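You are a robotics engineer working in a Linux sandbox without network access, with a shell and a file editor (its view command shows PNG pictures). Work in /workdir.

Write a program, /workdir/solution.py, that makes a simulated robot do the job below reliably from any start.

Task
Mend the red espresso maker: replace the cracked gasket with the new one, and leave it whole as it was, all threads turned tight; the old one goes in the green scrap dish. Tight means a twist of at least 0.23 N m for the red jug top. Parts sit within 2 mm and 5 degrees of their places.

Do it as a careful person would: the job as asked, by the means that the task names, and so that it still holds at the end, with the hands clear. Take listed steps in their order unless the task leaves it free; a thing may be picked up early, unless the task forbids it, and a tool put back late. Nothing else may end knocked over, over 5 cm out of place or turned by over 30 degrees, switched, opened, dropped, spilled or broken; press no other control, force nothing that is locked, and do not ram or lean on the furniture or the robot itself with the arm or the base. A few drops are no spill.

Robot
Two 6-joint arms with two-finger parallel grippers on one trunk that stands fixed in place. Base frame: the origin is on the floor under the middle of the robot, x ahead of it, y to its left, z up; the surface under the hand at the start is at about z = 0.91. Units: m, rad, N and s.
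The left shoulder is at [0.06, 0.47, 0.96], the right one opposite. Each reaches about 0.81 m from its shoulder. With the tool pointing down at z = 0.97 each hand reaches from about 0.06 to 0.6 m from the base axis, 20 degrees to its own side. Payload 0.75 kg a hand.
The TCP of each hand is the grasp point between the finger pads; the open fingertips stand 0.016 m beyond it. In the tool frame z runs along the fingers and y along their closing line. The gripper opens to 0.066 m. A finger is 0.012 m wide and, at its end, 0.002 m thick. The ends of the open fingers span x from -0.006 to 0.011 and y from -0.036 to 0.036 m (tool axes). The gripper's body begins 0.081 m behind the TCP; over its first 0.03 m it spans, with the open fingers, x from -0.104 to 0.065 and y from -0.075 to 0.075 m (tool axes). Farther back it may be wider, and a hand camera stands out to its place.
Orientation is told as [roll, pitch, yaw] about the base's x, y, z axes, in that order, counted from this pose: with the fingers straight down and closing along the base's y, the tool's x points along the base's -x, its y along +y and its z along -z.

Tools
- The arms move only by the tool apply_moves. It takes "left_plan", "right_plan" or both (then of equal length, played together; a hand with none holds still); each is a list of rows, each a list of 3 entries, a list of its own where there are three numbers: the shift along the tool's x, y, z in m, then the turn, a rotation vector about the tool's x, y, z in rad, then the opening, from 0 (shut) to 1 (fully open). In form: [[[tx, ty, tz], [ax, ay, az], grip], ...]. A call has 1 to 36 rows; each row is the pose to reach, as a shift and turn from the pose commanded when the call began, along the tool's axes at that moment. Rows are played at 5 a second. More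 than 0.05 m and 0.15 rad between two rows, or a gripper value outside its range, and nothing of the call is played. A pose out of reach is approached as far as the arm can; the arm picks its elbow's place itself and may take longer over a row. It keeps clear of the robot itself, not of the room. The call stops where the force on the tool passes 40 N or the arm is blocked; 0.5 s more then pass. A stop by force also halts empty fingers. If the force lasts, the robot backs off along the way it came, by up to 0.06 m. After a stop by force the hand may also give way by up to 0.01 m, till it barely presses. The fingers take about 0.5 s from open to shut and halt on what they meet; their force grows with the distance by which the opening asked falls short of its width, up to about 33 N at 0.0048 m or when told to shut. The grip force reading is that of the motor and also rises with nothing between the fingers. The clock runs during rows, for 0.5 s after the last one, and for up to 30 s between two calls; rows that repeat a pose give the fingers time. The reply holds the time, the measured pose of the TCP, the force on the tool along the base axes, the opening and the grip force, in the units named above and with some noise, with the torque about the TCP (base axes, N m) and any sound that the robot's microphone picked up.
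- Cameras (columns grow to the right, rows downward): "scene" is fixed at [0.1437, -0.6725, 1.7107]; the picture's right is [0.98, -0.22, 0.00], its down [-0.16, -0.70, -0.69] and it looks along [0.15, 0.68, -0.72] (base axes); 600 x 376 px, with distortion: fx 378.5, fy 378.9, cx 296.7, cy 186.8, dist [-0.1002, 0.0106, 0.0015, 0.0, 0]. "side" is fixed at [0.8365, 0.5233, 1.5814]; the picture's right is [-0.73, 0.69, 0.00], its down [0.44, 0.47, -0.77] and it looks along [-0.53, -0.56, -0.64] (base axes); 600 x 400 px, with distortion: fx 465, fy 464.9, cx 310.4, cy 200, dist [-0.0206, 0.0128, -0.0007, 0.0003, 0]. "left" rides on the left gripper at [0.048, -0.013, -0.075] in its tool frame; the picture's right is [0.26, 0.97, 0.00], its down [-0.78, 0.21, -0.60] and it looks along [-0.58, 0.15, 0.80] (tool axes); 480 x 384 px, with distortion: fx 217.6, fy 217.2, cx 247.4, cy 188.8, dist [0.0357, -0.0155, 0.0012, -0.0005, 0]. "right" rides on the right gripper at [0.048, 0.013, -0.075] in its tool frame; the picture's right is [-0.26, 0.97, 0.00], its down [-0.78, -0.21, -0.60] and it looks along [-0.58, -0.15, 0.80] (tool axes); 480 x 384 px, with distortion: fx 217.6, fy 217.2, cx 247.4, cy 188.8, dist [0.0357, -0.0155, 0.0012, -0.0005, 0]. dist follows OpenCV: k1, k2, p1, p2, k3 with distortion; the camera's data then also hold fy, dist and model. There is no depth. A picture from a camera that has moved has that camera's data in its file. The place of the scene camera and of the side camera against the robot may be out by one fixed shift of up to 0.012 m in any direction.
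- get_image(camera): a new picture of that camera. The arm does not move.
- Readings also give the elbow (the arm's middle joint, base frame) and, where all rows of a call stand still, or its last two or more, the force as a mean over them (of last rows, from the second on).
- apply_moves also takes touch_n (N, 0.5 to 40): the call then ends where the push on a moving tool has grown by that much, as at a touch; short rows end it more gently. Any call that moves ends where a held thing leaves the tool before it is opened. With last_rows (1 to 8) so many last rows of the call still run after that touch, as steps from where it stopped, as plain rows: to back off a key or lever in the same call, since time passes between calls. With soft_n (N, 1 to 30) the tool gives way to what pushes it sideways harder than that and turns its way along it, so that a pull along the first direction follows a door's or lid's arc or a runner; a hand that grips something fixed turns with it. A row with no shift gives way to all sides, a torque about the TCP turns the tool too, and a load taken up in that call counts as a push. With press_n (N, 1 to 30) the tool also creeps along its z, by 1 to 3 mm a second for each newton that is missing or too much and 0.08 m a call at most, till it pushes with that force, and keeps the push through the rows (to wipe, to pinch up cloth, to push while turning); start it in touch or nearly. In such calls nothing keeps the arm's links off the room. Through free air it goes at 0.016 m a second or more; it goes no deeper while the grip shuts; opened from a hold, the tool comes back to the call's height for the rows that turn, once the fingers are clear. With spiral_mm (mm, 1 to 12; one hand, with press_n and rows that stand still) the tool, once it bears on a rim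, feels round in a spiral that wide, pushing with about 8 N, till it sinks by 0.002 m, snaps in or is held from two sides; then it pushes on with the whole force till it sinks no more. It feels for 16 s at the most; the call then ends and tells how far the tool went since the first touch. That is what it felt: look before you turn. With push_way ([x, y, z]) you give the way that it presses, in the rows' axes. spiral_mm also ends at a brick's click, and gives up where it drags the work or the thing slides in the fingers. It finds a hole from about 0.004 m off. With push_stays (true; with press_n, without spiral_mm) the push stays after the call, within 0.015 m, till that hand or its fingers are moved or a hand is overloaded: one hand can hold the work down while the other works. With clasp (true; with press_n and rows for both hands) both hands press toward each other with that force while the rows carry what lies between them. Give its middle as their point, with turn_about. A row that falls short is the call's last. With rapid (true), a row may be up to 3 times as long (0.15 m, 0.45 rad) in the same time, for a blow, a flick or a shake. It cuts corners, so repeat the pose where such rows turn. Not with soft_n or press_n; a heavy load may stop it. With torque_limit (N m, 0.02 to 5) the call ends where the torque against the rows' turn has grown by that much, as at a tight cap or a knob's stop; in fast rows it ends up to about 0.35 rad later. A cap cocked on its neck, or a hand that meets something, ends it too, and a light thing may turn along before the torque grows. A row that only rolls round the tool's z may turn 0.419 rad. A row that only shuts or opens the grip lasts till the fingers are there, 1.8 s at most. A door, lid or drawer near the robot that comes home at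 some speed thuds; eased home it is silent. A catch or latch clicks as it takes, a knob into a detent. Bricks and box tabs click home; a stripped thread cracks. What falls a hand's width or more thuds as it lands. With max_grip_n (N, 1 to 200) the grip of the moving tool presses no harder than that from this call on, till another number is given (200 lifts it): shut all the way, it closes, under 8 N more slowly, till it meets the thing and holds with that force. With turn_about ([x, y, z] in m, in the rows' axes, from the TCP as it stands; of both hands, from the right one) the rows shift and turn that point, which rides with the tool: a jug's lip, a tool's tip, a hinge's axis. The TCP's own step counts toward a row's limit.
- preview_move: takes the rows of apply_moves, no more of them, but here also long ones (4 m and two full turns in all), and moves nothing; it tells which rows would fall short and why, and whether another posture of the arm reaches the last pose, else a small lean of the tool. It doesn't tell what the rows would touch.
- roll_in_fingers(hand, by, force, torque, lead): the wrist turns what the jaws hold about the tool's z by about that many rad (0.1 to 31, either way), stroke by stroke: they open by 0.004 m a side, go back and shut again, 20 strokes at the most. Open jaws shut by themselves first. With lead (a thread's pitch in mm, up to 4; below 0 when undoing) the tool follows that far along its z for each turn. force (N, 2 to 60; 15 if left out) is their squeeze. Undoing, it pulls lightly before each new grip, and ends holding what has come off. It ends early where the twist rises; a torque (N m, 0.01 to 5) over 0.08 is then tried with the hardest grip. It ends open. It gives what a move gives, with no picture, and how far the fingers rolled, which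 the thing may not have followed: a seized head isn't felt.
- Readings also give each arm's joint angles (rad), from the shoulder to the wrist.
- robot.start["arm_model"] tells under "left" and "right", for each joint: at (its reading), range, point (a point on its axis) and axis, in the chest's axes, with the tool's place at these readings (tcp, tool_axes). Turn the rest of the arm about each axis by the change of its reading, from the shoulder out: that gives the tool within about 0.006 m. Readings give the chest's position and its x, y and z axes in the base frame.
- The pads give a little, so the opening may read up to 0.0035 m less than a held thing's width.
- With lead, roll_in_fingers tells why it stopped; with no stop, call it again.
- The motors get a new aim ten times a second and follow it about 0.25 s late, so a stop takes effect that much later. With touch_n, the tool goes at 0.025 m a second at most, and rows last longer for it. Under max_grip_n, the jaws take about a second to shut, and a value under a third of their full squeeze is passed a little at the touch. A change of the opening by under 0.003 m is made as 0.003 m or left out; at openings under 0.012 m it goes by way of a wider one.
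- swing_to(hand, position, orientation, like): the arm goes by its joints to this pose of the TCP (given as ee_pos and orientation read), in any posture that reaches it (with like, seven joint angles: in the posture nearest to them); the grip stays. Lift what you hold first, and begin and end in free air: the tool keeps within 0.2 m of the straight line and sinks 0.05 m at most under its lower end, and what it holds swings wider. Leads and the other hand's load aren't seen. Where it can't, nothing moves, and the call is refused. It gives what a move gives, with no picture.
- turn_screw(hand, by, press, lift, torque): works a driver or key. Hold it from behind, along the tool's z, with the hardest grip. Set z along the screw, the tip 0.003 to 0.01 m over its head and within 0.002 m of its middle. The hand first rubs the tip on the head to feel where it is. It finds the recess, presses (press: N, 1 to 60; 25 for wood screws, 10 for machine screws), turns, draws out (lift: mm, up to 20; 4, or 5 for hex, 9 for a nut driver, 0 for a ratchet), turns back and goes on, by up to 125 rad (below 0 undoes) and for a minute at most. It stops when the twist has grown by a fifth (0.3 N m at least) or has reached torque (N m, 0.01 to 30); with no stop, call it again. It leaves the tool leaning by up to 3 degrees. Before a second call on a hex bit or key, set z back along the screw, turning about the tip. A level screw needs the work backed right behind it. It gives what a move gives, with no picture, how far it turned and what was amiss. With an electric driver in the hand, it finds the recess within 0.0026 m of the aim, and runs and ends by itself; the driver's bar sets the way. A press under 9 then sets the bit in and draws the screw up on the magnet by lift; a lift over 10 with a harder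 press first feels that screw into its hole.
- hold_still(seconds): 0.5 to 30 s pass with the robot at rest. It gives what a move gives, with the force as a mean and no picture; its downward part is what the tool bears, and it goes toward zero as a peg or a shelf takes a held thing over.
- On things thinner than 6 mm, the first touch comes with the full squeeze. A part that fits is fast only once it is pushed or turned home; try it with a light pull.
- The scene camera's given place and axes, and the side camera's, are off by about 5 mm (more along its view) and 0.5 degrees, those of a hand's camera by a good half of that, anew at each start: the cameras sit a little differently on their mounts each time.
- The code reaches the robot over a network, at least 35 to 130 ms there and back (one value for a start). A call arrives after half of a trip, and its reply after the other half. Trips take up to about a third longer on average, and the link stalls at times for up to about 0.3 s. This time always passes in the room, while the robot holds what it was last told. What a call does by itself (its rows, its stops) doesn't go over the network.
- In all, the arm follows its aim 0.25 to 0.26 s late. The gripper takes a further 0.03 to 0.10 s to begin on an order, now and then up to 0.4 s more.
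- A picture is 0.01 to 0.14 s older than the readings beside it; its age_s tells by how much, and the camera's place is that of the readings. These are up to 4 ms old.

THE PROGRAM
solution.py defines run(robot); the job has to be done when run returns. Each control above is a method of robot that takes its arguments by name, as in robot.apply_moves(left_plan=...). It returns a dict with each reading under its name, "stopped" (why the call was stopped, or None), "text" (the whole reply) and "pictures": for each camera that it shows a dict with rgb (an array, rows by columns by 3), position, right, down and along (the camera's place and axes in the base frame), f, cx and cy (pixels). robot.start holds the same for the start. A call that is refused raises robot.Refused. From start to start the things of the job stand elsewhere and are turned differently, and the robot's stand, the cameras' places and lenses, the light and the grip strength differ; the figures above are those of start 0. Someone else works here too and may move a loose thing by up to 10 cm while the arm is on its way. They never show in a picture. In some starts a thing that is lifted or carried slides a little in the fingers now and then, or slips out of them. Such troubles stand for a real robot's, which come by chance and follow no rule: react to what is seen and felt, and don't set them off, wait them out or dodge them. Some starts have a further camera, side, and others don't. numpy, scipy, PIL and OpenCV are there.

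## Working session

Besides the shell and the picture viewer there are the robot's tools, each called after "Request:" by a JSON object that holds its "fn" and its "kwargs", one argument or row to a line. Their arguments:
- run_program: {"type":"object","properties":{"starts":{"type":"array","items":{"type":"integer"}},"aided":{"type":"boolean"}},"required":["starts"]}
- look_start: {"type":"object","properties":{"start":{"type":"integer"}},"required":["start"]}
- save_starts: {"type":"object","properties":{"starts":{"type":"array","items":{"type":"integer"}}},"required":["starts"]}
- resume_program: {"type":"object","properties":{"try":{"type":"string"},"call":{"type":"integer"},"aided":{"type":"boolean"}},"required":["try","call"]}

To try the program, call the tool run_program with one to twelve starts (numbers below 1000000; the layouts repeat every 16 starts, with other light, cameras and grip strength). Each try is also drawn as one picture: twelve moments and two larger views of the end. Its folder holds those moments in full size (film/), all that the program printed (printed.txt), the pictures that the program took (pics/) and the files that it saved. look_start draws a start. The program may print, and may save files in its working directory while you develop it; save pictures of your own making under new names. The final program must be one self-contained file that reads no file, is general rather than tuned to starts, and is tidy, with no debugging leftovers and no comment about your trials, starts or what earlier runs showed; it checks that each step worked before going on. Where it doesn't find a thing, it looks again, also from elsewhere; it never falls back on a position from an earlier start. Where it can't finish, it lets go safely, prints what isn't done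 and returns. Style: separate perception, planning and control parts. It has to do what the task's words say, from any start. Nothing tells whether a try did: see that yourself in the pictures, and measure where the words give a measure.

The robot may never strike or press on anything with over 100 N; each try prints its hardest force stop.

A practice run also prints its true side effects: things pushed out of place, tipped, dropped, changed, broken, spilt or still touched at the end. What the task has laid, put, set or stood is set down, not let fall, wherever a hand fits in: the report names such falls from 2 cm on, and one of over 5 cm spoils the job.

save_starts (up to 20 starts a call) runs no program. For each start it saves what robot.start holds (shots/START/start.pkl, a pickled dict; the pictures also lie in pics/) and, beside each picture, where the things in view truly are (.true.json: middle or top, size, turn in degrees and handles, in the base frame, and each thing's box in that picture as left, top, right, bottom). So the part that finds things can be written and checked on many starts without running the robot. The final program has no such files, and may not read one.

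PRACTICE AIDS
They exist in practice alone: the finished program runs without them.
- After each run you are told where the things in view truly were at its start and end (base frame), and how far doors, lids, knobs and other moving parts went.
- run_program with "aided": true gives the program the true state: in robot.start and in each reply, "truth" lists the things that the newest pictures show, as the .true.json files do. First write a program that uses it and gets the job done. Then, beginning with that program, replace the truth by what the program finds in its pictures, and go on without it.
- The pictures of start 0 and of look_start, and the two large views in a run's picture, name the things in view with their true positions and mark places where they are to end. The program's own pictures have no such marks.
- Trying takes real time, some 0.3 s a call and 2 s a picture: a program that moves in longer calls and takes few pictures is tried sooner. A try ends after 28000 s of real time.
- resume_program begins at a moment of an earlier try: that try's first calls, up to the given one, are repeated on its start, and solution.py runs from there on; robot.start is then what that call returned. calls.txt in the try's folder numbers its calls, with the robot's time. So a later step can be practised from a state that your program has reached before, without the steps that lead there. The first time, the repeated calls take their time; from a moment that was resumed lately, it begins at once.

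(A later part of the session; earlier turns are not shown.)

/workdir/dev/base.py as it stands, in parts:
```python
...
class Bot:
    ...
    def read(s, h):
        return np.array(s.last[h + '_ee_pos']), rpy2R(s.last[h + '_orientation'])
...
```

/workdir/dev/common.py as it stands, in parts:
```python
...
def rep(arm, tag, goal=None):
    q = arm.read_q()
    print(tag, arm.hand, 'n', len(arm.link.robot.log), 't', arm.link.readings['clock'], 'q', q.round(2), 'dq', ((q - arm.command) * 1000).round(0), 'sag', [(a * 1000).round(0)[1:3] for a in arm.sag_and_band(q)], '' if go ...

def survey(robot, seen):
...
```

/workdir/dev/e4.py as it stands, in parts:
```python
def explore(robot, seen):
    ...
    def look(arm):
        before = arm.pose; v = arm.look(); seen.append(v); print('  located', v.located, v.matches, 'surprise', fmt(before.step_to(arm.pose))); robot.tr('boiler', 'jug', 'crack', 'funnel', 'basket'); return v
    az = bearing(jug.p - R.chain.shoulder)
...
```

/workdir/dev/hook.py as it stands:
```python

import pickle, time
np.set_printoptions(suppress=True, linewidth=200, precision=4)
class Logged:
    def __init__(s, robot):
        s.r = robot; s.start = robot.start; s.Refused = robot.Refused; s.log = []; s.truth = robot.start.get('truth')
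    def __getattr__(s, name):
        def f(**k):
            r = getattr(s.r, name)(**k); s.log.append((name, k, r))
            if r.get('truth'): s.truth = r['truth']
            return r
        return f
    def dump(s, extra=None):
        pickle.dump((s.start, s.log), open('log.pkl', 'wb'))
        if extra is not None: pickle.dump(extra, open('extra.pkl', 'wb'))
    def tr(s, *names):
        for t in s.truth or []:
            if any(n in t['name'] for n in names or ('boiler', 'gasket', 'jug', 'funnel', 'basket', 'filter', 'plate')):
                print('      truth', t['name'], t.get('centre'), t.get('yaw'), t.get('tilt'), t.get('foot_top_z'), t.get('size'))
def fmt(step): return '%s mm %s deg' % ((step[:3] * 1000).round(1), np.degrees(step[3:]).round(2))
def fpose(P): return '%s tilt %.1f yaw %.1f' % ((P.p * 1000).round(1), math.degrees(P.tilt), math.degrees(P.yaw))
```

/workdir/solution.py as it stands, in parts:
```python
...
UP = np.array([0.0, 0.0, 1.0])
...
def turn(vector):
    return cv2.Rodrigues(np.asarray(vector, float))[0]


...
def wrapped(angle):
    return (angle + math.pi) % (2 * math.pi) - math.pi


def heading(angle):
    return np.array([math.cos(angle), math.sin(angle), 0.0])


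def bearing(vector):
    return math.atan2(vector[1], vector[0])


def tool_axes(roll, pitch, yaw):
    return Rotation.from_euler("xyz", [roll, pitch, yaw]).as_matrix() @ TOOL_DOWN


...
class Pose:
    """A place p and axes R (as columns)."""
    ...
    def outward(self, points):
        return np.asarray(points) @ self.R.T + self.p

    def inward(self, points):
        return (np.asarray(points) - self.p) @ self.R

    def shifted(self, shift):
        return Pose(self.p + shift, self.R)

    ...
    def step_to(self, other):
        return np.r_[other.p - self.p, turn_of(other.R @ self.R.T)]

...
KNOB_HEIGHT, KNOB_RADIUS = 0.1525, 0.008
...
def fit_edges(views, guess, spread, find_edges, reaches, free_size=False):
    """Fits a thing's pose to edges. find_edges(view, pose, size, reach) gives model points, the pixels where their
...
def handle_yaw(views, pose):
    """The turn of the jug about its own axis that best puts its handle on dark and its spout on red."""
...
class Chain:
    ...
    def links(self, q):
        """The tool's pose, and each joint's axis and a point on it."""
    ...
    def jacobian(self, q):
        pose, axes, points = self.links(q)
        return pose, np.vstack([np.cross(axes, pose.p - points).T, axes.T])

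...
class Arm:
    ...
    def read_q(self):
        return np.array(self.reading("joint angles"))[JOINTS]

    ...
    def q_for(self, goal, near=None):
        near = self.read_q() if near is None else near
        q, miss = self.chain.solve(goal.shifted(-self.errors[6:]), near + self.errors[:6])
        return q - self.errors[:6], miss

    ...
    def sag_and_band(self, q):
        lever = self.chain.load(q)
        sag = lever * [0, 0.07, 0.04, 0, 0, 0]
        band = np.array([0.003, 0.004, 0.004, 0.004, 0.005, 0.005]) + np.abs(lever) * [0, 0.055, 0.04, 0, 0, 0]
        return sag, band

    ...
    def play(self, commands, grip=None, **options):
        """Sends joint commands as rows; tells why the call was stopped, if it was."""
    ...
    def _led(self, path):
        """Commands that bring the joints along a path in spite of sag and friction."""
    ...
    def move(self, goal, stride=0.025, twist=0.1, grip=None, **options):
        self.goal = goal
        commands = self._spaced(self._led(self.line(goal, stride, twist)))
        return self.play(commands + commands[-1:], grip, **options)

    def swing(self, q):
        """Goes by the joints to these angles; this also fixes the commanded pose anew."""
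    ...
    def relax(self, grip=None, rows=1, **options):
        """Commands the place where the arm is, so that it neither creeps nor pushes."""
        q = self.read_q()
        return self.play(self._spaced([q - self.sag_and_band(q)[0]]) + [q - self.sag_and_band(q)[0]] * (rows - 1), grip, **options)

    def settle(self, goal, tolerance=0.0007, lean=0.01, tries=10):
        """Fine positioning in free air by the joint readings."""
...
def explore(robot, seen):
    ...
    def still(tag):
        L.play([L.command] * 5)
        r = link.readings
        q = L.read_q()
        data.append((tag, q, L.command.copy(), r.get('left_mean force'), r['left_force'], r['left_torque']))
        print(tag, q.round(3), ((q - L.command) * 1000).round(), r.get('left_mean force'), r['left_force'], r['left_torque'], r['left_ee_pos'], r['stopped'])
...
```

```bash
cd /workdir; cat > dev/e6.py <<'EOF'

STIFF = np.array([125, 280, 250, 95, 90, 11.0])
def explore(robot, seen):
    link, cm, L, R, jug = survey(robot, seen)
    def look(arm):
        before = arm.pose; v = arm.look(); seen.append(v); print('  located', v.located, v.matches, 'surprise', fmt(before.step_to(arm.pose))); robot.tr('boiler', 'jug', 'crack', 'funnel', 'basket'); return v
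    az = bearing(jug.p - R.chain.shoulder) - 0.35
    Rh = tool_axes(0, -math.radians(90 - 22), az)
    def hold_pose(jug, back, up=0.0):
        return Pose(jug.p + UP * (0.036 + up) - heading(az) * back - Rh @ [0.0045, 0, 0.0165], Rh)
    q0 = R.q_for(hold_pose(jug, 0.10, 0.1), np.array([1.2, 0.1, 1.8, -1.2, 0.5, 1.2]))
    q1 = R.q_for(hold_pose(jug, 0.10, 0.1), np.array([1.2, 0.1, 1.8, 1.2, 0.5, -1.2]))
    print(q0, q1)
    R.swing(min((q0[0], q1[0]), key=lambda q: abs(q[3])))
    R.move(hold_pose(jug, 0.06, 0.0)); rep(R, 'low', R.goal); v = look(R)
    R.move(hold_pose(jug, 0.035, 0.0), 0.01); rep(R, 'near', R.goal); print(R.settle(R.goal)); rep(R, 'near', R.goal); v = look(R)
    for back in (0.015, 0.003):
        R.move(hold_pose(jug, back, 0.0), 0.005); rep(R, 'in', R.goal); print(R.settle(R.goal)); rep(R, 'in', R.goal); v = look(R)
    R.relax(); R.relax(0.0, 4); rep(R, 'shut', R.goal); v = look(R)
    az = bearing(jug.p - L.chain.shoulder)
    Rt = tool_axes(0, 0, az - 1.0)
    goal = Pose(jug.p + UP * (KNOB_HEIGHT + 0.04), Rt)
    L.move(goal); rep(L, 'above', goal); v = look(L)
    jug, size, share = fit_edges([v], jug, [.01, .01, 0, 0, 0, 0], jug_edges, (15, 8, 4, 3)); print('jug', fpose(jug), size, share)
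    goal = Pose(jug.p + UP * 0.156, Rt)
    L.move(goal, 0.01, grip=0.060 / 0.066); rep(L, 'at', goal)
    print(L.settle(goal)); rep(L, 'settled', goal); v = look(L); rep(L, 'seen', goal)
    goal = Pose(jug.p + UP * 0.149, Rt)
    L.move(goal, 0.002); rep(L, 'touch', goal)
    q = L.q_for(goal)[0]
    def pressed(q, F):
        return q - L.sag_and_band(q)[0] + L.chain.jacobian(q)[1][2] * -F / STIFF
    for F in (10, 18, 25):
        L.play([pressed(q, F)] * 4); rep(L, 'press %d' % F, goal); print('   mean', link.readings.get('left_mean force'))
    v = look(L)
    sgn = np.sign(L.chain.links(L.read_q())[1][5][2])
    for k in range(24):
        c = L.command + [0, 0, 0, 0, 0, sgn * (0.02 if k < 6 else 0.08)]
        L.play([L.command + (c - L.command) * s for s in (0.33, 0.66, 1, 1, 1)]); rep(L, 'turn', goal); print('   mean', link.readings.get('left_mean force'))
        if k % 3 == 2: v = look(L)
    look(R)
EOF
cat src/*.py dev/hook.py dev/common.py dev/e6.py > solution.py
```

```text
(no output)
```

Request:
{"fn": "run_program", "kwargs": {
  "starts": [0],
  "aided": true
}}

```text
start 0: the program ran to its end; ended at 98 s after 79 calls; force stops 0; side effects: sp boiler is still touched; sp top is still touched; picture: runs/007_start0/film.png
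truly, at the start (base frame, m): two-cup boiler middle [0.379, 0.115, 0.939], turned -136.0 degrees; new gasket middle [0.442, -0.023, 0.932], turned -96.0 degrees; red jug top middle [0.387, 0.123, 1.013], turned -136.0 degrees; scrap top [0.485, 0.299, 0.914], turned 148.0 degrees; green scrap dish middle [0.485, 0.299, 0.919], turned 148.0 degrees; spares box middle [0.442, -0.023, 0.92], turned -96.0 degrees; kitchen scale tare button middle [0.664, 0.185, 0.929], slid to -0.0 (shut 0.0, open 0.002)
truly, at the end (base frame, m): two-cup boiler middle [0.379, 0.115, 0.939], turned -134.0 degrees; new gasket middle [0.442, -0.023, 0.932], turned -96.0 degrees; red jug top middle [0.387, 0.123, 1.013], turned -134.0 degrees; scrap top [0.485, 0.299, 0.914], turned 148.0 degrees; spares box middle [0.442, -0.023, 0.92], turned -96.0 degrees; green scrap dish middle [0.485, 0.299, 0.919], turned 148.0 degrees; pantry cupboard drawer middle [0.54, 0.285, 0.781], slid to 0.0 (shut 0.0, open 0.475); kitchen scale tare button middle [0.664, 0.185, 0.929], slid to -0.0 (shut 0.0, open 0.002); saucer middle [0.7, 0.05, 0.918], turned -90.0 degrees; top cutlery unit drawer middle [0.54, -0.148, 0.78], slid to 0.0 (shut 0.0, open 0.475); saucer middle [0.68, -0.09, 0.918], turned -90.0 degrees; kitchen scale middle [0.75, 0.24, 0.919], turned -90.0 degrees; second cutlery unit drawer middle [0.54, -0.148, 0.637], slid to 0.0 (shut 0.0, open 0.475)
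truly, parts that move: kitchen scale tare button slides from 0 (shut) to 2 (open) mm: -0 at the start, -0 to -0 on the way, -0 at the end; pantry cupboard drawer slides from 0 (shut) to 475 (open) mm: 0 at the start, 0 to 0 on the way, 0 at the end; top cutlery unit drawer slides from 0 (shut) to 475 (open) mm: 0 at the start, 0 to 0 on the way, 0 at the end; second cutlery unit drawer slides from 0 (shut) to 475 (open) mm: 0 at the start, 0 to 0 on the way, 0 at the end
968] [0.077, 0.077, 0.058]
      truth red jug top [0.387, 0.123, 1.013] -134.0 0 [0.959, 1.066] [0.117, 0.074, 0.107]
turn left n 71 t 88.5 q [0.79 0.43 0.97 0.11 1.76 0.12] dq [  2. -26. -12.   7.   5. -24.] sag [array([24.,  8.]), array([23., 12.])] [-2.1  1.9  1.2] mm [ 0.29  0.09 65.01] deg F [3.5, -4.9, 25.4] T [0.2, -0.04, -0.34] o 0.0614 4.3 None
   mean [3.71, -4.54, 25.32]
turn left n 72 t 90.1 q [0.79 0.42 0.97 0.11 1.76 0.21] dq [  2. -28. -12.   7.   5. -22.] sag [array([24.,  8.]), array([23., 12.])] [-2.3  2.1  2.2] mm [ 0.17  0.06 69.7 ] deg F [-2.5, 1.5, 16.5] T [-0.01, -0.15, -0.24] o 0.0614 4.5 None
   mean [-2.1, 0.61, 17.58]
turn left n 73 t 91.7 q [0.79 0.43 0.97 0.11 1.76 0.28] dq [  2. -26. -12.   7.   5. -24.] sag [array([24.,  8.]), array([23., 12.])] [-2.1  1.9  1.2] mm [ 0.3   0.06 74.17] deg F [-4.7, 4.7, 14.6] T [-0.03, -0.17, -0.29] o 0.0615 4.6 None
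   mean [-4.02, 3.63, 15.91]
  located True 458 surprise [0.4 0.  0.4] mm [-0.09 -0.12 -0.03] deg
      truth two-cup boiler [0.379, 0.115, 0.939] -134.0 0 [0.91, 0.968] [0.077, 0.077, 0.058]
      truth red jug top [0.387, 0.123, 1.013] -134.0 0 [0.959, 1.066] [0.117, 0.074, 0.107]
turn left n 75 t 94.1 q [0.79 0.43 0.97 0.11 1.76 0.36] dq [  2. -26. -14.   7.   3. -27.] sag [array([24.,  8.]), array([23., 12.])] [-1.2  1.5  2.2] mm [-0.09 -0.01 78.55] deg F [-2.2, 1.4, 19.4] T [-0.02, -0.11, -0.35] o 0.0615 4.8 None
   mean [-1.91, 1.08, 20.3]
turn left n 76 t 95.7 q [0.79 0.43 0.97 0.11 1.76 0.45] dq [  4. -26. -14.   7.   7. -16.] sag [array([24.,  8.]), array([23., 12.])] [-2.5  1.4  2.2] mm [ 0.16 -0.   83.65] deg F [-0.2, -0.6, 20.3] T [-0.03, 0.13, -0.25] o 0.061 3.5 None
   mean [-2.57, 1.63, 17.79]
turn left n 77 t 97.4 q [0.79 0.43 0.97 0.11 1.76 0.52] dq [  4. -26. -14.   5.   3. -26.] sag [array([24.,  8.]), array([23., 12.])] [-1.6  1.1  2.2] mm [-0.09 -0.13 87.68] deg F [-0.5, -0.9, 19.8] T [0.09, -0.14, -0.28] o 0.0614 4.6 None
   mean [-0.46, -0.28, 18.87]
  located True 461 surprise [-0.5  0.5 -0.7] mm [ 0.06  0.15 -0.03] deg
      truth two-cup boiler [0.379, 0.115, 0.939] -134.0 0 [0.91, 0.968] [0.077, 0.077, 0.058]
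      truth red jug top [0.387, 0.123, 1.013] -134.0 0 [0.959, 1.066] [0.117, 0.074, 0.107]
  located True 128 surprise [ 0.7 -0.5 -0.1] mm [-0.05 -0.02 -0.01] deg
      truth two-cup boiler [0.379, 0.115, 0.939] -134.0 0 [0.91, 0.968] [0.077, 0.077, 0.058]
      truth red jug top [0.387, 0.123, 1.013] -134.0 0 [0.959, 1.066] [0.117, 0.074, 0.107]
```

```bash
cd /workdir; tail -n +16 runs/007_start0/printed.txt | sed 's/sag \[[^]]*\]), array(\[[^]]*\])\]//' | cut -c1-250
```

```text
(array([ 1.3514,  0.213 ,  1.7377, -1.4809,  0.5605,  1.7353]), 1.6231990524002688e-08) (array([ 1.3511,  0.2129,  1.7375,  1.6612, -0.5813, -1.4069]), 3.572550729003532e-08)
low right n 10 t 17.7 q [ 1.3   0.47  1.7  -1.87  0.53  2.17] dq [  7.   4.   8.  20.  -4. -17.]  [-1.8  3.1  1.7] mm [0.2  0.22 0.09] deg F [-1.9, -7.0, 2.0] T [-0.01, 0.13, 0.16] o 0.066 0.1 None
  located True 114 surprise [1.7 0.9 1.4] mm [ 0.15 -0.59 -0.04] deg
      truth two-cup boiler [0.379, 0.115, 0.939] -136.0 0 [0.91, 0.968] [0.077, 0.077, 0.058]
      truth red jug top [0.387, 0.123, 1.013] -136.0 0 [0.959, 1.066] [0.117, 0.074, 0.107]
near right n 12 t 19.6 q [ 1.27  0.52  1.61 -1.81  0.5   2.09] dq [  8.   4.   9.  13.   9. -11.]  [-1.1  2.5  1.9] mm [ 0.09 -0.05 -0.09] deg F [-2.4, -8.0, 1.7] T [0.01, -0.13, -0.11] o 0.066 0.0 None
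True
near right n 15 t 22.0 q [ 1.27  0.52  1.62 -1.83  0.49  2.11] dq [ 0. 24. 10.  2. -7.  5.]  [ 0.  -0.3  0.2] mm [ 0.13  0.05 -0.02] deg F [-0.3, 0.3, -0.7] T [-0.03, 0.13, 0.13] o 0.066 0.0 None
  located True 126 surprise [ 0.2 -0.2  0. ] mm [-0.04 -0.06 -0.11] deg
      truth two-cup boiler [0.379, 0.115, 0.939] -136.0 0 [0.91, 0.968] [0.077, 0.077, 0.058]
      truth red jug top [0.387, 0.123, 1.013] -136.0 0 [0.959, 1.066] [0.117, 0.074, 0.107]
in right n 17 t 24.3 q [ 1.25  0.58  1.52 -1.77  0.46  2.02] dq [ 2.  8.  8.  9.  5. -6.]  [1.5 1.6 0.2] mm [ 0.1   0.12 -0.2 ] deg F [-3.4, -6.4, 1.4] T [0.02, -0.14, -0.12] o 0.066 0.0 None
True
in right n 22 t 28.3 q [ 1.25  0.57  1.53 -1.77  0.46  2.03] dq [  0.  27.   2. -10.   1.  12.]  [-0.4 -0.3 -0.2] mm [-0.14  0.05 -0.04] deg F [1.2, 4.9, -0.3] T [0.04, 0.07, -0.01] o 0.066 0.1 None
  located True 146 surprise [-0.8  0.4  0.2] mm [ 0.01 -0.01 -0.03] deg
      truth two-cup boiler [0.379, 0.115, 0.939] -136.0 0 [0.91, 0.968] [0.077, 0.077, 0.058]
      truth red jug top [0.387, 0.123, 1.013] -136.0 0 [0.959, 1.066] [0.117, 0.074, 0.107]
in right n 24 t 30.2 q [ 1.23  0.6   1.47 -1.72  0.45  1.97] dq [  4.   6.  13.  19.   6. -14.]  [-0.2  0.8 -1. ] mm [-0.17  0.32 -0.18] deg F [-3.1, -7.5, 1.1] T [0.01, -0.12, -0.16] o 0.066 0.1 None
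True
in right n 32 t 36.8 q [ 1.23  0.6   1.48 -1.74  0.45  1.98] dq [ 0. 28.  8.  5.  0.  3.]  [ 0.5 -0.4  0.1] mm [ 0.03  0.08 -0.14] deg F [1.3, 2.3, -1.4] T [0.0, 0.06, 0.14] o 0.066 0.0 None
  located True 125 surprise [ 0.1 -0.1  0.3] mm [ 0.02 -0.03 -0.01] deg
      truth two-cup boiler [0.379, 0.115, 0.939] -135.0 0 [0.91, 0.968] [0.077, 0.077, 0.058]
      truth red jug top [0.387, 0.123, 1.013] -135.0 0 [0.959, 1.066] [0.117, 0.074, 0.107]
shut right n 35 t 39.5 q [ 1.23  0.6   1.48 -1.75  0.45  2.  ] dq [ 0. 28.  8. -9. -2. 11.]  [ 0.6 -0.   1.1] mm [ 0.34  0.02 -0.14] deg F [1.1, 2.4, -0.3] T [-0.03, 0.07, -0.07] o 0.061 32.9 None
  located True 113 surprise [-0.3 -0.1 -0.3] mm [ 0.   -0.02  0.01] deg
      truth two-cup boiler [0.379, 0.115, 0.939] -135.0 0 [0.91, 0.969] [0.077, 0.077, 0.058]
      truth red jug top [0.388, 0.122, 1.013] -135.0 0 [0.959, 1.067] [0.117, 0.074, 0.107]
above left n 37 t 43.2 q [ 0.79  0.48  0.73  0.1   1.94 -1.01] dq [-1. -1. 28. -1. -7.  1.]  [-1.   0.3 -1.3] mm [ 0.3   0.08 -0.28] deg F [-8.1, 8.4, -5.7] T [0.06, 0.09, -0.03] o 0.066 0.1 None
  located True 637 surprise [-0.6  0.3 -0.2] mm [0.05 0.03 0.18] deg
      truth two-cup boiler [0.379, 0.115, 0.939] -135.0 0 [0.91, 0.968] [0.077, 0.077, 0.058]
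      truth red jug top [0.388, 0.122, 1.013] -135.0 0 [0.959, 1.067] [0.117, 0.074, 0.107]
jug [381.2 122.2 910. ] tilt 0.0 yaw 44.0 0.9999999995057932 0.8809523809523809
at left n 39 t 45.7 q [ 0.79  0.44  0.92  0.11  1.79 -1.01] dq [ 1. 47. -7. -6.  9. -4.]  [-0.1  0.5  1.2] mm [ 0.07 -0.09  0.04] deg F [8.4, -8.5, 4.3] T [0.13, 0.08, -0.02] o 0.06 0.1 None
True
settled left n 40 t 46.5 q [ 0.79  0.44  0.93  0.11  1.79 -1.01] dq [ 0. 24. -5. -4.  8.  2.]  [-0.6 -0.2 -0.2] mm [-0.04  0.11  0.11] deg F [-1.9, 2.3, -3.0] T [-0.09, -0.13, 0.0] o 0.06 0.0 None
  located True 555 surprise [-0.1 -0.1 -0.2] mm [ 0.08  0.02 -0.02] deg
      truth two-cup boiler [0.379, 0.115, 0.939] -135.0 0 [0.91, 0.968] [0.077, 0.077, 0.058]
      truth red jug top [0.388, 0.122, 1.013] -135.0 0 [0.959, 1.067] [0.117, 0.074, 0.107]
seen left n 41 t 46.5 q [ 0.79  0.44  0.93  0.11  1.79 -1.01] dq [ 0. 24. -5. -4.  8.  2.]  [-0.7 -0.2 -0.5] mm [0.03 0.13 0.09] deg F [-1.9, 2.3, -3.0] T [-0.09, -0.13, 0.0] o 0.06 0.0 None
touch left n 42 t 48.8 q [ 0.79  0.43  0.96  0.11  1.75 -1.01] dq [ 2. 40. -0.  1.  0.  5.]  [-0.4  0.1  2.6] mm [-0.35 -0.38 -0.  ] deg F [7.9, -8.2, 6.1] T [0.1, 0.13, 0.04] o 0.06 0.1 None
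press 10 left n 43 t 50.2 q [ 0.79  0.43  0.96  0.11  1.75 -1.01] dq [ 2. -0.  2. -0. -5.  1.]  [-0.7  0.2  2. ] mm [-0.19 -0.38 -0.04] deg F [2.6, -3.4, 12.2] T [0.06, -0.05, 0.02] o 0.06 0.1 None
   mean [2.48, -2.31, 8.72]
press 18 left n 44 t 51.6 q [ 0.79  0.43  0.96  0.1   1.75 -1.01] dq [  4. -14.  -8.  -2.  -5.   3.]  [-1. -0.  2.] mm [-0.08 -0.51 -0.01] deg F [2.1, -3.5, 15.4] T [0.01, -0.11, -0.03] o 0.0602 0.4 None
   mean [1.09, -1.27, 13.2]
press 25 left n 45 t 53.0 q [ 0.79  0.43  0.97  0.1   1.75 -1.01] dq [  4. -26. -14.  -2.  -4.   3.]  [-0.9  0.5  1.4] mm [ 0.08 -0.51  0.01] deg F [1.5, -3.2, 22.1] T [-0.03, -0.32, 0.02] o 0.0602 0.9 None
   mean [2.54, -3.05, 20.76]
  located True 526 surprise [-0.2 -0.2  0.5] mm [-0.06  0.09  0.01] deg
      truth two-cup boiler [0.379, 0.114, 0.939] -135.0 0 [0.91, 0.968] [0.077, 0.077, 0.058]
      truth red jug top [0.388, 0.122, 1.013] -135.0 0 [0.959, 1.066] [0.117, 0.074, 0.107]
turn left n 47 t 55.3 q [ 0.79  0.43  0.96  0.1   1.76 -1.  ] dq [  4. -24. -18.  -2.  -0. -13.]  [-1.   0.3  2.2] mm [ 0.11 -0.34  0.25] deg F [-4.2, 3.7, 13.8] T [-0.17, -0.71, -0.04] o 0.0605 1.5 None
   mean [-4.61, 2.73, 13.49]
turn left n 48 t 56.9 q [ 0.8   0.43  0.96  0.1   1.76 -0.99] dq [  6. -24. -18.  -2.  -0. -21.]  [-1.7 -0.4  2.2] mm [ 0.1  -0.34  0.82] deg F [3.8, -5.5, 24.3] T [0.09, -0.36, -0.24] o 0.0605 2.5 None
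   mean [3.73, -4.72, 24.22]
turn left n 49 t 58.5 q [ 0.8   0.43  0.96  0.1   1.76 -0.96] dq [  6. -24. -18.  -0.  -2. -13.]  [-1.7 -0.9  2.2] mm [-0.06 -0.34  2.41] deg F [4.7, -5.9, 24.8] T [0.08, -0.35, -0.26] o 0.0609 2.7 None
   mean [1.45, -3.54, 21.34]
  located True 561 surprise [ 0.3  0.4 -0.5] mm [ 0.06 -0.05  0.05] deg
      truth two-cup boiler [0.379, 0.115, 0.939] -135.0 0 [0.91, 0.968] [0.077, 0.077, 0.058]
      truth red jug top [0.387, 0.123, 1.013] -135.0 0 [0.959, 1.066] [0.117, 0.074, 0.107]
turn left n 51 t 60.8 q [ 0.8   0.43  0.96  0.1   1.76 -0.95] dq [  6. -23. -19.  -0.  -0. -16.]  [-1.5 -0.4  1.5] mm [ 0.08 -0.31  3.43] deg F [-4.6, 2.5, 13.6] T [-0.14, -0.71, -0.13] o 0.0609 2.2 None
   mean [-4.67, 2.35, 13.6]
turn left n 52 t 62.4 q [ 0.8   0.43  0.96  0.1   1.76 -0.93] dq [  6. -23. -19.  -0.  -2. -18.]  [-1.3 -0.7  1.5] mm [-0.01 -0.39  4.47] deg F [4.8, -5.5, 25.6] T [0.14, -0.24, -0.25] o 0.061 2.8 None
   mean [4.73, -5.74, 24.79]
turn left n 53 t 64.0 q [ 0.8   0.43  0.96  0.1   1.76 -0.91] dq [  6. -23. -19.  -0.  -0. -19.]  [-1.5 -0.4  1.5] mm [ 0.07 -0.31  5.55] deg F [1.1, -2.1, 20.3] T [0.1, -0.25, -0.23] o 0.061 3.5 None
   mean [0.55, -2.4, 18.81]
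  located True 590 surprise [-0.  -0.5  0.2] mm [-0.13 -0.06  0.03] deg
      truth two-cup boiler [0.379, 0.115, 0.939] -134.0 0 [0.91, 0.968] [0.077, 0.077, 0.058]
      truth red jug top [0.387, 0.123, 1.013] -134.0 0 [0.959, 1.066] [0.117, 0.074, 0.107]
turn left n 55 t 66.3 q [ 0.79  0.43  0.96  0.11  1.76 -0.83] dq [  4. -23. -19.   3.  -0. -22.]  [-1.3 -0.7  1.7] mm [-0.18 -0.23 10.08] deg F [5.9, -8.0, 25.7] T [0.17, -0.09, -0.24] o 0.0612 3.3 None
   mean [4.0, -5.45, 23.0]
turn left n 56 t 67.9 q [ 0.79  0.42  0.97  0.1   1.76 -0.76] dq [  2. -28. -12.   2.  -2. -25.]  [-1.2  1.   2. ] mm [-0.16 -0.27 14.62] deg F [6.6, -6.6, 26.3] T [0.12, 0.02, -0.34] o 0.0612 4.2 None
   mean [5.75, -6.53, 25.41]
turn left n 57 t 69.5 q [ 0.79  0.42  0.97  0.1   1.76 -0.68] dq [  2. -28. -11.   2.  -2. -23.]  [-1.3  1.1  1.7] mm [-0.12 -0.24 19.31] deg F [2.7, -3.3, 22.7] T [0.05, -0.04, -0.33] o 0.0615 4.4 None
   mean [2.06, -1.89, 20.24]
  located True 716 surprise [ 0.2  0.2 -0.2] mm [ 0.08 -0.03 -0.11] deg
      truth two-cup boiler [0.379, 0.115, 0.939] -134.0 0 [0.91, 0.968] [0.077, 0.077, 0.058]
      truth red jug top [0.387, 0.123, 1.013] -134.0 0 [0.959, 1.066] [0.117, 0.074, 0.107]
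turn left n 59 t 71.9 q [ 0.79  0.42  0.97  0.1   1.76 -0.6 ] dq [  2. -28. -11.   2.  -0. -25.]  [-1.3  1.5  1.5] mm [ 0.04 -0.23 23.68] deg F [0.8, -1.3, 20.1] T [0.05, -0.02, -0.35] o 0.0614 4.1 None
   mean [-2.09, 2.11, 17.21]
turn left n 60 t 73.5 q [ 0.79  0.42  0.97  0.1   1.76 -0.51] dq [  2. -28. -11.   2.  -2. -21.]  [-1.1  1.2  1.5] mm [-0.07 -0.29 28.49] deg F [-0.5, 1.1, 21.4] T [-0.03, -0.07, -0.22] o 0.0612 3.8 None
   mean [1.78, -1.53, 23.5]
turn left n 61 t 75.1 q [ 0.79  0.42  0.98  0.1   1.75 -0.44] dq [  2. -31.  -5.   2.  -6. -30.]  [-1.3  1.5  1.1] mm [-0.13 -0.32 32.55] deg F [5.6, -5.8, 26.6] T [0.16, 0.03, -0.37] o 0.0615 5.5 None
   mean [5.46, -4.97, 27.19]
  located True 648 surprise [-0.1  0.3  0.3] mm [0.01 0.04 0.11] deg
      truth two-cup boiler [0.379, 0.115, 0.939] -134.0 0 [0.91, 0.968] [0.077, 0.077, 0.058]
      truth red jug top [0.387, 0.123, 1.013] -134.0 0 [0.959, 1.066] [0.117, 0.074, 0.107]
turn left n 63 t 77.4 q [ 0.79  0.42  0.97  0.1   1.76 -0.35] dq [  2. -30.  -7.   2.  -2. -22.]  [-1.7  2.1  1.5] mm [ 0.03 -0.21 37.71] deg F [-1.4, 1.1, 17.0] T [0.06, -0.07, -0.3] o 0.0612 4.4 None
   mean [-2.18, 2.16, 16.05]
turn left n 64 t 79.1 q [ 0.79  0.42  0.98  0.1   1.75 -0.28] dq [  2. -33.  -4.   2.  -7. -27.]  [-1.5  1.9  2.1] mm [-0.25 -0.33 42.01] deg F [4.6, -4.3, 26.9] T [0.02, 0.05, -0.36] o 0.0615 5.0 None
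   mean [4.96, -5.07, 26.95]
turn left n 65 t 80.7 q [ 0.79  0.42  0.98  0.11  1.76 -0.19] dq [  2. -31.  -5.   3.  -0. -20.]  [-2.3  2.6  1.4] mm [ 0.16 -0.11 46.98] deg F [0.6, -1.5, 20.6] T [0.01, 0.01, -0.24] o 0.061 3.3 None
   mean [-1.68, 0.34, 18.05]
  located True 575 surprise [0.3 0.2 0.1] mm [-0.04 -0.03 -0.05] deg
      truth two-cup boiler [0.379, 0.115, 0.939] -134.0 0 [0.91, 0.968] [0.077, 0.077, 0.058]
      truth red jug top [0.387, 0.123, 1.013] -134.0 0 [0.959, 1.066] [0.117, 0.074, 0.107]
turn left n 67 t 83.0 q [ 0.79  0.42  0.97  0.11  1.76 -0.12] dq [  2. -30.  -9.   3.   5. -27.]  [-2.2  3.   2.2] mm [ 0.22 -0.09 51.11] deg F [-6.0, 3.2, 16.2] T [0.03, -0.11, -0.26] o 0.061 3.6 None
   mean [-5.42, 4.33, 15.09]
turn left n 68 t 84.6 q [ 0.79  0.43  0.97  0.11  1.77 -0.04] dq [  2. -26. -14.   3.   8. -26.]  [-1.9  2.6  1.8] mm [ 0.33 -0.07 55.75] deg F [-7.5, 5.7, 13.8] T [-0.08, -0.22, -0.26] o 0.0612 3.5 None
   mean [-7.14, 6.56, 13.82]
turn left n 69 t 86.2 q [0.79 0.43 0.97 0.11 1.76 0.04] dq [  2. -26. -14.   5.   5. -23.]  [-1.7  1.9  1.8] mm [ 0.13 -0.02 60.49] deg F [-2.0, 0.1, 20.0] T [0.01, -0.05, -0.25] o 0.0615 5.1 None
   mean [-2.01, 0.87, 19.45]
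  located True 494 surprise [ 0.1  0.  -0. ] mm [0.06 0.01 0.01] deg
      truth two-cup boiler [0.379, 0.115, 0.939] -134.0 0 [0.91, 0.968] [0.077, 0.077, 0.058]
      truth red jug top [0.387, 0.123, 1.013] -134.0 0 [0.959, 1.066] [0.117, 0.074, 0.107]
turn left n 71 t 88.5 q [0.79 0.43 0.97 0.11 1.76 0.12] dq [  2. -26. -12.   7.   5. -24.]  [-2.1  1.9  1.2] mm [ 0.29  0.09 65.01] deg F [3.5, -4.9, 25.4] T [0.2, -0.04, -0.34] o 0.0614 4.3 None
   mean [3.71, -4.54, 25.32]
turn left n 72 t 90.1 q [0.79 0.42 0.97 0.11 1.76 0.21] dq [  2. -28. -12.   7.   5. -22.]  [-2.3  2.1  2.2] mm [ 0.17  0.06 69.7 ] deg F [-2.5, 1.5, 16.5] T [-0.01, -0.15, -0.24] o 0.0614 4.5 None
   mean [-2.1, 0.61, 17.58]
turn left n 73 t 91.7 q [0.79 0.43 0.97 0.11 1.76 0.28] dq [  2. -26. -12.   7.   5. -24.]  [-2.1  1.9  1.2] mm [ 0.3   0.06 74.17] deg F [-4.7, 4.7, 14.6] T [-0.03, -0.17, -0.29] o 0.0615 4.6 None
   mean [-4.02, 3.63, 15.91]
  located True 458 surprise [0.4 0.  0.4] mm [-0.09 -0.12 -0.03] deg
      truth two-cup boiler [0.379, 0.115, 0.939] -134.0 0 [0.91, 0.968] [0.077, 0.077, 0.058]
      truth red jug top [0.387, 0.123, 1.013] -134.0 0 [0.959, 1.066] [0.117, 0.074, 0.107]
turn left n 75 t 94.1 q [0.79 0.43 0.97 0.11 1.76 0.36] dq [  2. -26. -14.   7.   3. -27.]  [-1.2  1.5  2.2] mm [-0.09 -0.01 78.55] deg F [-2.2, 1.4, 19.4] T [-0.02, -0.11, -0.35] o 0.0615 4.8 None
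   mean [-1.91, 1.08, 20.3]
turn left n 76 t 95.7 q [0.79 0.43 0.97 0.11 1.76 0.45] dq [  4. -26. -14.   7.   7. -16.]  [-2.5  1.4  2.2] mm [ 0.16 -0.   83.65] deg F [-0.2, -0.6, 20.3] T [-0.03, 0.13, -0.25] o 0.061 3.5 None
   mean [-2.57, 1.63, 17.79]
turn left n 77 t 97.4 q [0.79 0.43 0.97 0.11 1.76 0.52] dq [  4. -26. -14.   5.   3. -26.]  [-1.6  1.1  2.2] mm [-0.09 -0.13 87.68] deg F [-0.5, -0.9, 19.8] T [0.09, -0.14, -0.28] o 0.0614 4.6 None
   mean [-0.46, -0.28, 18.87]
  located True 461 surprise [-0.5  0.5 -0.7] mm [ 0.06  0.15 -0.03] deg
      truth two-cup boiler [0.379, 0.115, 0.939] -134.0 0 [0.91, 0.968] [0.077, 0.077, 0.058]
      truth red jug top [0.387, 0.123, 1.013] -134.0 0 [0.959, 1.066] [0.117, 0.074, 0.107]
  located True 128 surprise [ 0.7 -0.5 -0.1] mm [-0.05 -0.02 -0.01] deg
      truth two-cup boiler [0.379, 0.115, 0.939] -134.0 0 [0.91, 0.968] [0.077, 0.077, 0.058]
      truth red jug top [0.387, 0.123, 1.013] -134.0 0 [0.959, 1.066] [0.117, 0.074, 0.107]
```

```bash
cd /workdir; ls runs/007_start0/pics | grep png | tr '\n' ' '; python3 - <<'EOF'
from PIL import Image
import glob
fs=sorted(glob.glob('/workdir/runs/007_start0/pics/*right.png'))
a=Image.open(fs[-1]).crop((130,60,400,260)).resize((1080,800),Image.BICUBIC)
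a=a.point(lambda v:int(255*(v/255)**0.6))
b=Image.open(sorted(glob.glob('/workdir/runs/007_start0/pics/*left.png'))[-1]).resize((800,640),Image.BICUBIC)
M=Image.new('RGB',(1880,800)); M.paste(a,(0,0)); M.paste(b,(1080,0)); M.save('/workdir/pics/m.png')
EOF
```

```text
000_left.png 000_right.png 000_scene.png 000_side.png 002_left.png 004_left.png 007_right.png 009_right.png 013_right.png 019_right.png 027_right.png 039_right.png 042_right.png 045_left.png 048_left.png 054_left.png 059_left.png 064_left.png 069_left.png 074_left.png 079_left.png 084_left.png 089_left.png 094_left.png 095_right.png 
```

View /workdir/pics/m.png

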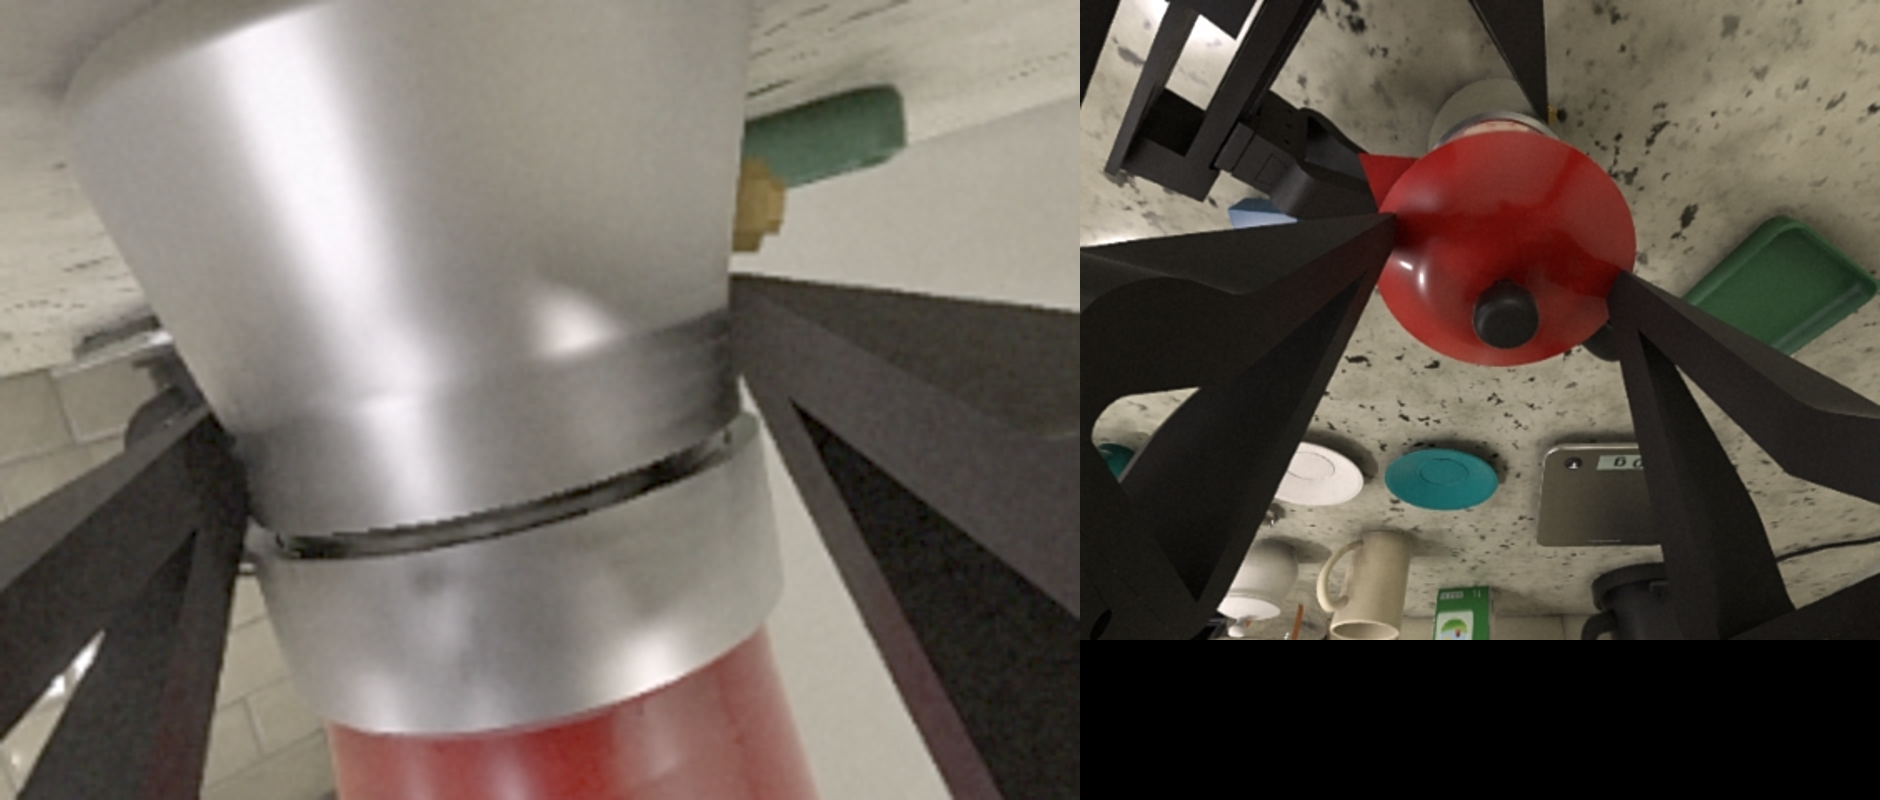

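```bash
cd /workdir; python3 - <<'EOF'
s=open('dev/e6.py').read()
s=s[:s.index("    goal = Pose(jug.p + UP * 0.149, Rt)")]
s=s.replace("0.060 / 0.066","0.064 / 0.066")
s+='''    goal = Pose(jug.p + UP * 0.148, Rt)
    L.move(goal, 0.002); rep(L, 'touch', goal)
    q = L.q_for(goal)[0]
    def offset(q, F, at=None):
        pose, axes, points = L.chain.links(q)
        p = pose.p if at is None else pose.outward(at)
        return np.cross(axes, p - points)[:, 2] * -F / STIFF
    sgn = np.sign(L.chain.links(L.read_q())[1][5][2])
    def loose():
        t = {t['name']: t for t in robot.truth}
        return abs(wrapped(math.radians(t['red jug top']['yaw'] - t['two-cup boiler']['yaw']))) > 0.08
    for F in (20, 30, 34, 38):
        L.play([q - L.sag_and_band(q)[0] + offset(q, F)] * 4); rep(L, 'press %d' % F, goal); print('   mean', link.readings.get('left_mean force'))
        for k in range(3):
            q = q + [0, 0, 0, 0, 0, sgn * 0.07]
            c = q - L.sag_and_band(q)[0] + offset(q, F)
            L.play([L.command + (c - L.command) * s for s in (0.33, 0.66, 1, 1, 1)]); rep(L, 'turn', goal); print('   mean', link.readings.get('left_mean force'))
        v = look(L)
        if loose(): break
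    L.relax(); L.move(L.pose.shifted(UP * 0.04), grip=1.0); v = look(L)
    jug = handle_yaw([v], jug); print('jug', fpose(jug))
    def crank(angle, up=0.0):
        best = None
        Rc = turn(UP * (jug.yaw + angle)) @ turn([0, math.radians(17.5), 0]) @ tool_axes(0, 0, side * math.pi / 2)
        return Pose(jug.p + heading(jug.yaw + angle) * 0.0148 + UP * (0.1293 + up) - Rc @ [0.0045, 0, 0.0165], Rc)
    side = -1
    a = -math.radians(20)
    L.move(crank(a, 0.04)); rep(L, 'over', L.goal); v = look(L)
    L.move(crank(a, 0.006), 0.01); L.settle(L.goal); rep(L, 'near', L.goal); v = look(L)
    L.move(crank(a, -0.001), 0.002); rep(L, 'touch', L.goal)
    A = [0.0045, 0.0335 * side, 0.0165]
    print('A', jug.inward(L.pose.outward(A)))
    q = L.q_for(crank(a))[0]
    L.play([q - L.sag_and_band(q)[0] + offset(q, 22, A)] * 4); rep(L, 'press', L.goal); v = look(L)
    for k in range(20):
        path = [L.q_for(crank(a + 0.05 * s))[0] for s in (0.33, 0.66, 1)]
        a += 0.05
        cs = [0.5 * (c + q - L.sag_and_band(q)[0]) + offset(q, 22, A) for c, q in zip(L._led(path), path)]
        L.play(cs + cs[-1:] * 2); rep(L, 'crank', crank(a)); print('   mean', link.readings.get('left_mean force'))
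        if k % 2: v = look(L)
    look(R)
'''
open('dev/e7.py','w').write(s)
s=open('dev/common.py').read()
s=s.replace(""" 'sag', [(a * 1000).round(0)[1:3] for a in arm.sag_and_band(q)],""","")
open('dev/common.py','w').write(s)
EOF
cat src/*.py dev/hook.py dev/common.py dev/e7.py > solution.py
```

```text
(no output)
```

Request:
{"fn": "run_program", "kwargs": {
  "starts": [0],
  "aided": true
}}

```text
start 0: the program ran to its end; ended at 150 s after 130 calls; force stops 1, the hardest at 40 N; side effects: sp boiler is still touched; sp top is still touched; picture: runs/008_start0/film.png
truly, at the start (base frame, m): two-cup boiler middle [0.379, 0.115, 0.939], turned -136.0 degrees; new gasket middle [0.442, -0.023, 0.932], turned -96.0 degrees; red jug top middle [0.387, 0.123, 1.013], turned -136.0 degrees; scrap top [0.485, 0.299, 0.914], turned 148.0 degrees; green scrap dish middle [0.485, 0.299, 0.919], turned 148.0 degrees; spares box middle [0.442, -0.023, 0.92], turned -96.0 degrees; kitchen scale tare button middle [0.664, 0.185, 0.929], slid to -0.0 (shut 0.0, open 0.002)
truly, at the end (base frame, m): two-cup boiler middle [0.37, 0.123, 0.939], turned -129.0 degrees; new gasket middle [0.442, -0.023, 0.932], turned -96.0 degrees; red jug top middle [0.371, 0.134, 1.013], turned -94.0 degrees; scrap top [0.485, 0.299, 0.914], turned 148.0 degrees; spares box middle [0.442, -0.023, 0.92], turned -96.0 degrees; green scrap dish middle [0.485, 0.299, 0.919], turned 148.0 degrees; kitchen scale tare button middle [0.664, 0.185, 0.929], slid to -0.0 (shut 0.0, open 0.002); pantry cupboard drawer middle [0.54, 0.285, 0.781], slid to 0.0 (shut 0.0, open 0.475); saucer middle [0.7, 0.05, 0.918], turned -90.0 degrees; top cutlery unit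 drawer middle [0.54, -0.148, 0.78], slid to 0.0 (shut 0.0, open 0.475); saucer middle [0.68, -0.09, 0.918], turned -90.0 degrees; kitchen scale middle [0.75, 0.24, 0.919], turned -90.0 degrees
truly, parts that move: kitchen scale tare button slides from 0 (shut) to 2 (open) mm: -0 at the start, -0 to -0 on the way, -0 at the end; pantry cupboard drawer slides from 0 (shut) to 475 (open) mm: 0 at the start, 0 to 0 on the way, 0 at the end; top cutlery unit drawer slides from 0 (shut) to 475 (open) mm: 0 at the start, 0 to 0 on the way, 0 at the end; second cutlery unit drawer slides from 0 (shut) to 475 (open) mm: 0 at the start, 0 to 0 on the way, 0 at the end
1, 0.969] [0.077, 0.077, 0.058]
      truth red jug top [0.374, 0.134, 1.014] -113.0 1 [0.959, 1.068] [0.117, 0.074, 0.107]
crank left n 121 t 139.5 q [0.62 0.28 1.23 0.38 1.52 0.33] dq [-13. -11. -21.  17.  -8. -26.] [4.5 6.3 1.5] mm [ 0.16 -1.04 -0.55] deg F [10.7, -5.2, 14.2] T [-0.32, 0.12, -0.14] o 0.066 0.1 None
   mean [13.11, -6.19, 16.13]
crank left n 122 t 141.2 q [0.62 0.27 1.25 0.38 1.51 0.39] dq [-15.  -9. -23.  16.  -3. -19.] [4.7 7.5 0.6] mm [ 0.48 -0.66 -0.08] deg F [13.4, -5.6, 14.9] T [-0.36, 0.19, -0.06] o 0.066 0.1 None
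   mean [13.08, -5.87, 15.65]
  located True 560 surprise [ 0.1 -0.4  0. ] mm [-0.01 -0.05  0.04] deg
      truth two-cup boiler [0.37, 0.123, 0.939] -129.0 1 [0.91, 0.969] [0.077, 0.077, 0.058]
      truth red jug top [0.373, 0.134, 1.014] -106.0 1 [0.959, 1.068] [0.117, 0.074, 0.107]
crank left n 124 t 143.5 q [0.62 0.26 1.27 0.37 1.49 0.44] dq [-16. -10. -23.  19.  -3. -17.] [4.4 7.4 0.6] mm [ 0.4  -0.47  0.07] deg F [11.9, -5.8, 15.8] T [-0.33, 0.2, -0.05] o 0.066 0.3 None
   mean [11.85, -5.89, 15.65]
crank left n 125 t 145.1 q [0.62 0.24 1.29 0.36 1.47 0.49] dq [-18. -10. -24.  19.  -3. -18.] [4.8 8.  1. ] mm [ 0.39 -0.47  0.12] deg F [11.8, -5.6, 16.2] T [-0.43, 0.14, 0.04] o 0.066 0.3 None
   mean [12.51, -5.57, 16.26]
  located True 554 surprise [ 0.2  0.7 -0.6] mm [0.06 0.05 0.05] deg
      truth two-cup boiler [0.37, 0.123, 0.939] -129.0 0 [0.91, 0.969] [0.077, 0.077, 0.058]
      truth red jug top [0.372, 0.134, 1.013] -100.0 0 [0.96, 1.067] [0.117, 0.074, 0.107]
crank left n 127 t 147.4 q [0.63 0.23 1.31 0.35 1.45 0.55] dq [-19. -13. -20.  15.  -6. -12.] [4.9 9.1 0.5] mm [ 0.55 -0.46  0.52] deg F [12.1, -4.6, 15.5] T [-0.39, 0.11, 0.05] o 0.066 0.0 None
   mean [11.74, -4.39, 15.17]
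crank left n 128 t 149.0 q [0.63 0.22 1.32 0.34 1.44 0.6 ] dq [-20. -10. -24.  12.  -1. -14.] [ 5.3 10.  -0.2] mm [ 0.92 -0.31  0.4 ] deg F [10.4, -3.7, 15.8] T [-0.39, 0.13, -0.03] o 0.066 0.0 None
   mean [10.84, -2.77, 15.84]
  located True 570 surprise [-0.1 -0.1  0.8] mm [-0.11 -0.08 -0.05] deg
      truth two-cup boiler [0.37, 0.123, 0.939] -129.0 0 [0.91, 0.968] [0.077, 0.077, 0.058]
      truth red jug top [0.371, 0.134, 1.013] -94.0 0 [0.96, 1.067] [0.117, 0.074, 0.107]
  located True 121 surprise [-0.9  0.5  0.5] mm [ 0.05 -0.07  0.09] deg
      truth two-cup boiler [0.37, 0.123, 0.939] -129.0 0 [0.91, 0.968] [0.077, 0.077, 0.058]
      truth red jug top [0.371, 0.134, 1.013] -94.0 0 [0.96, 1.067] [0.117, 0.074, 0.107]
```

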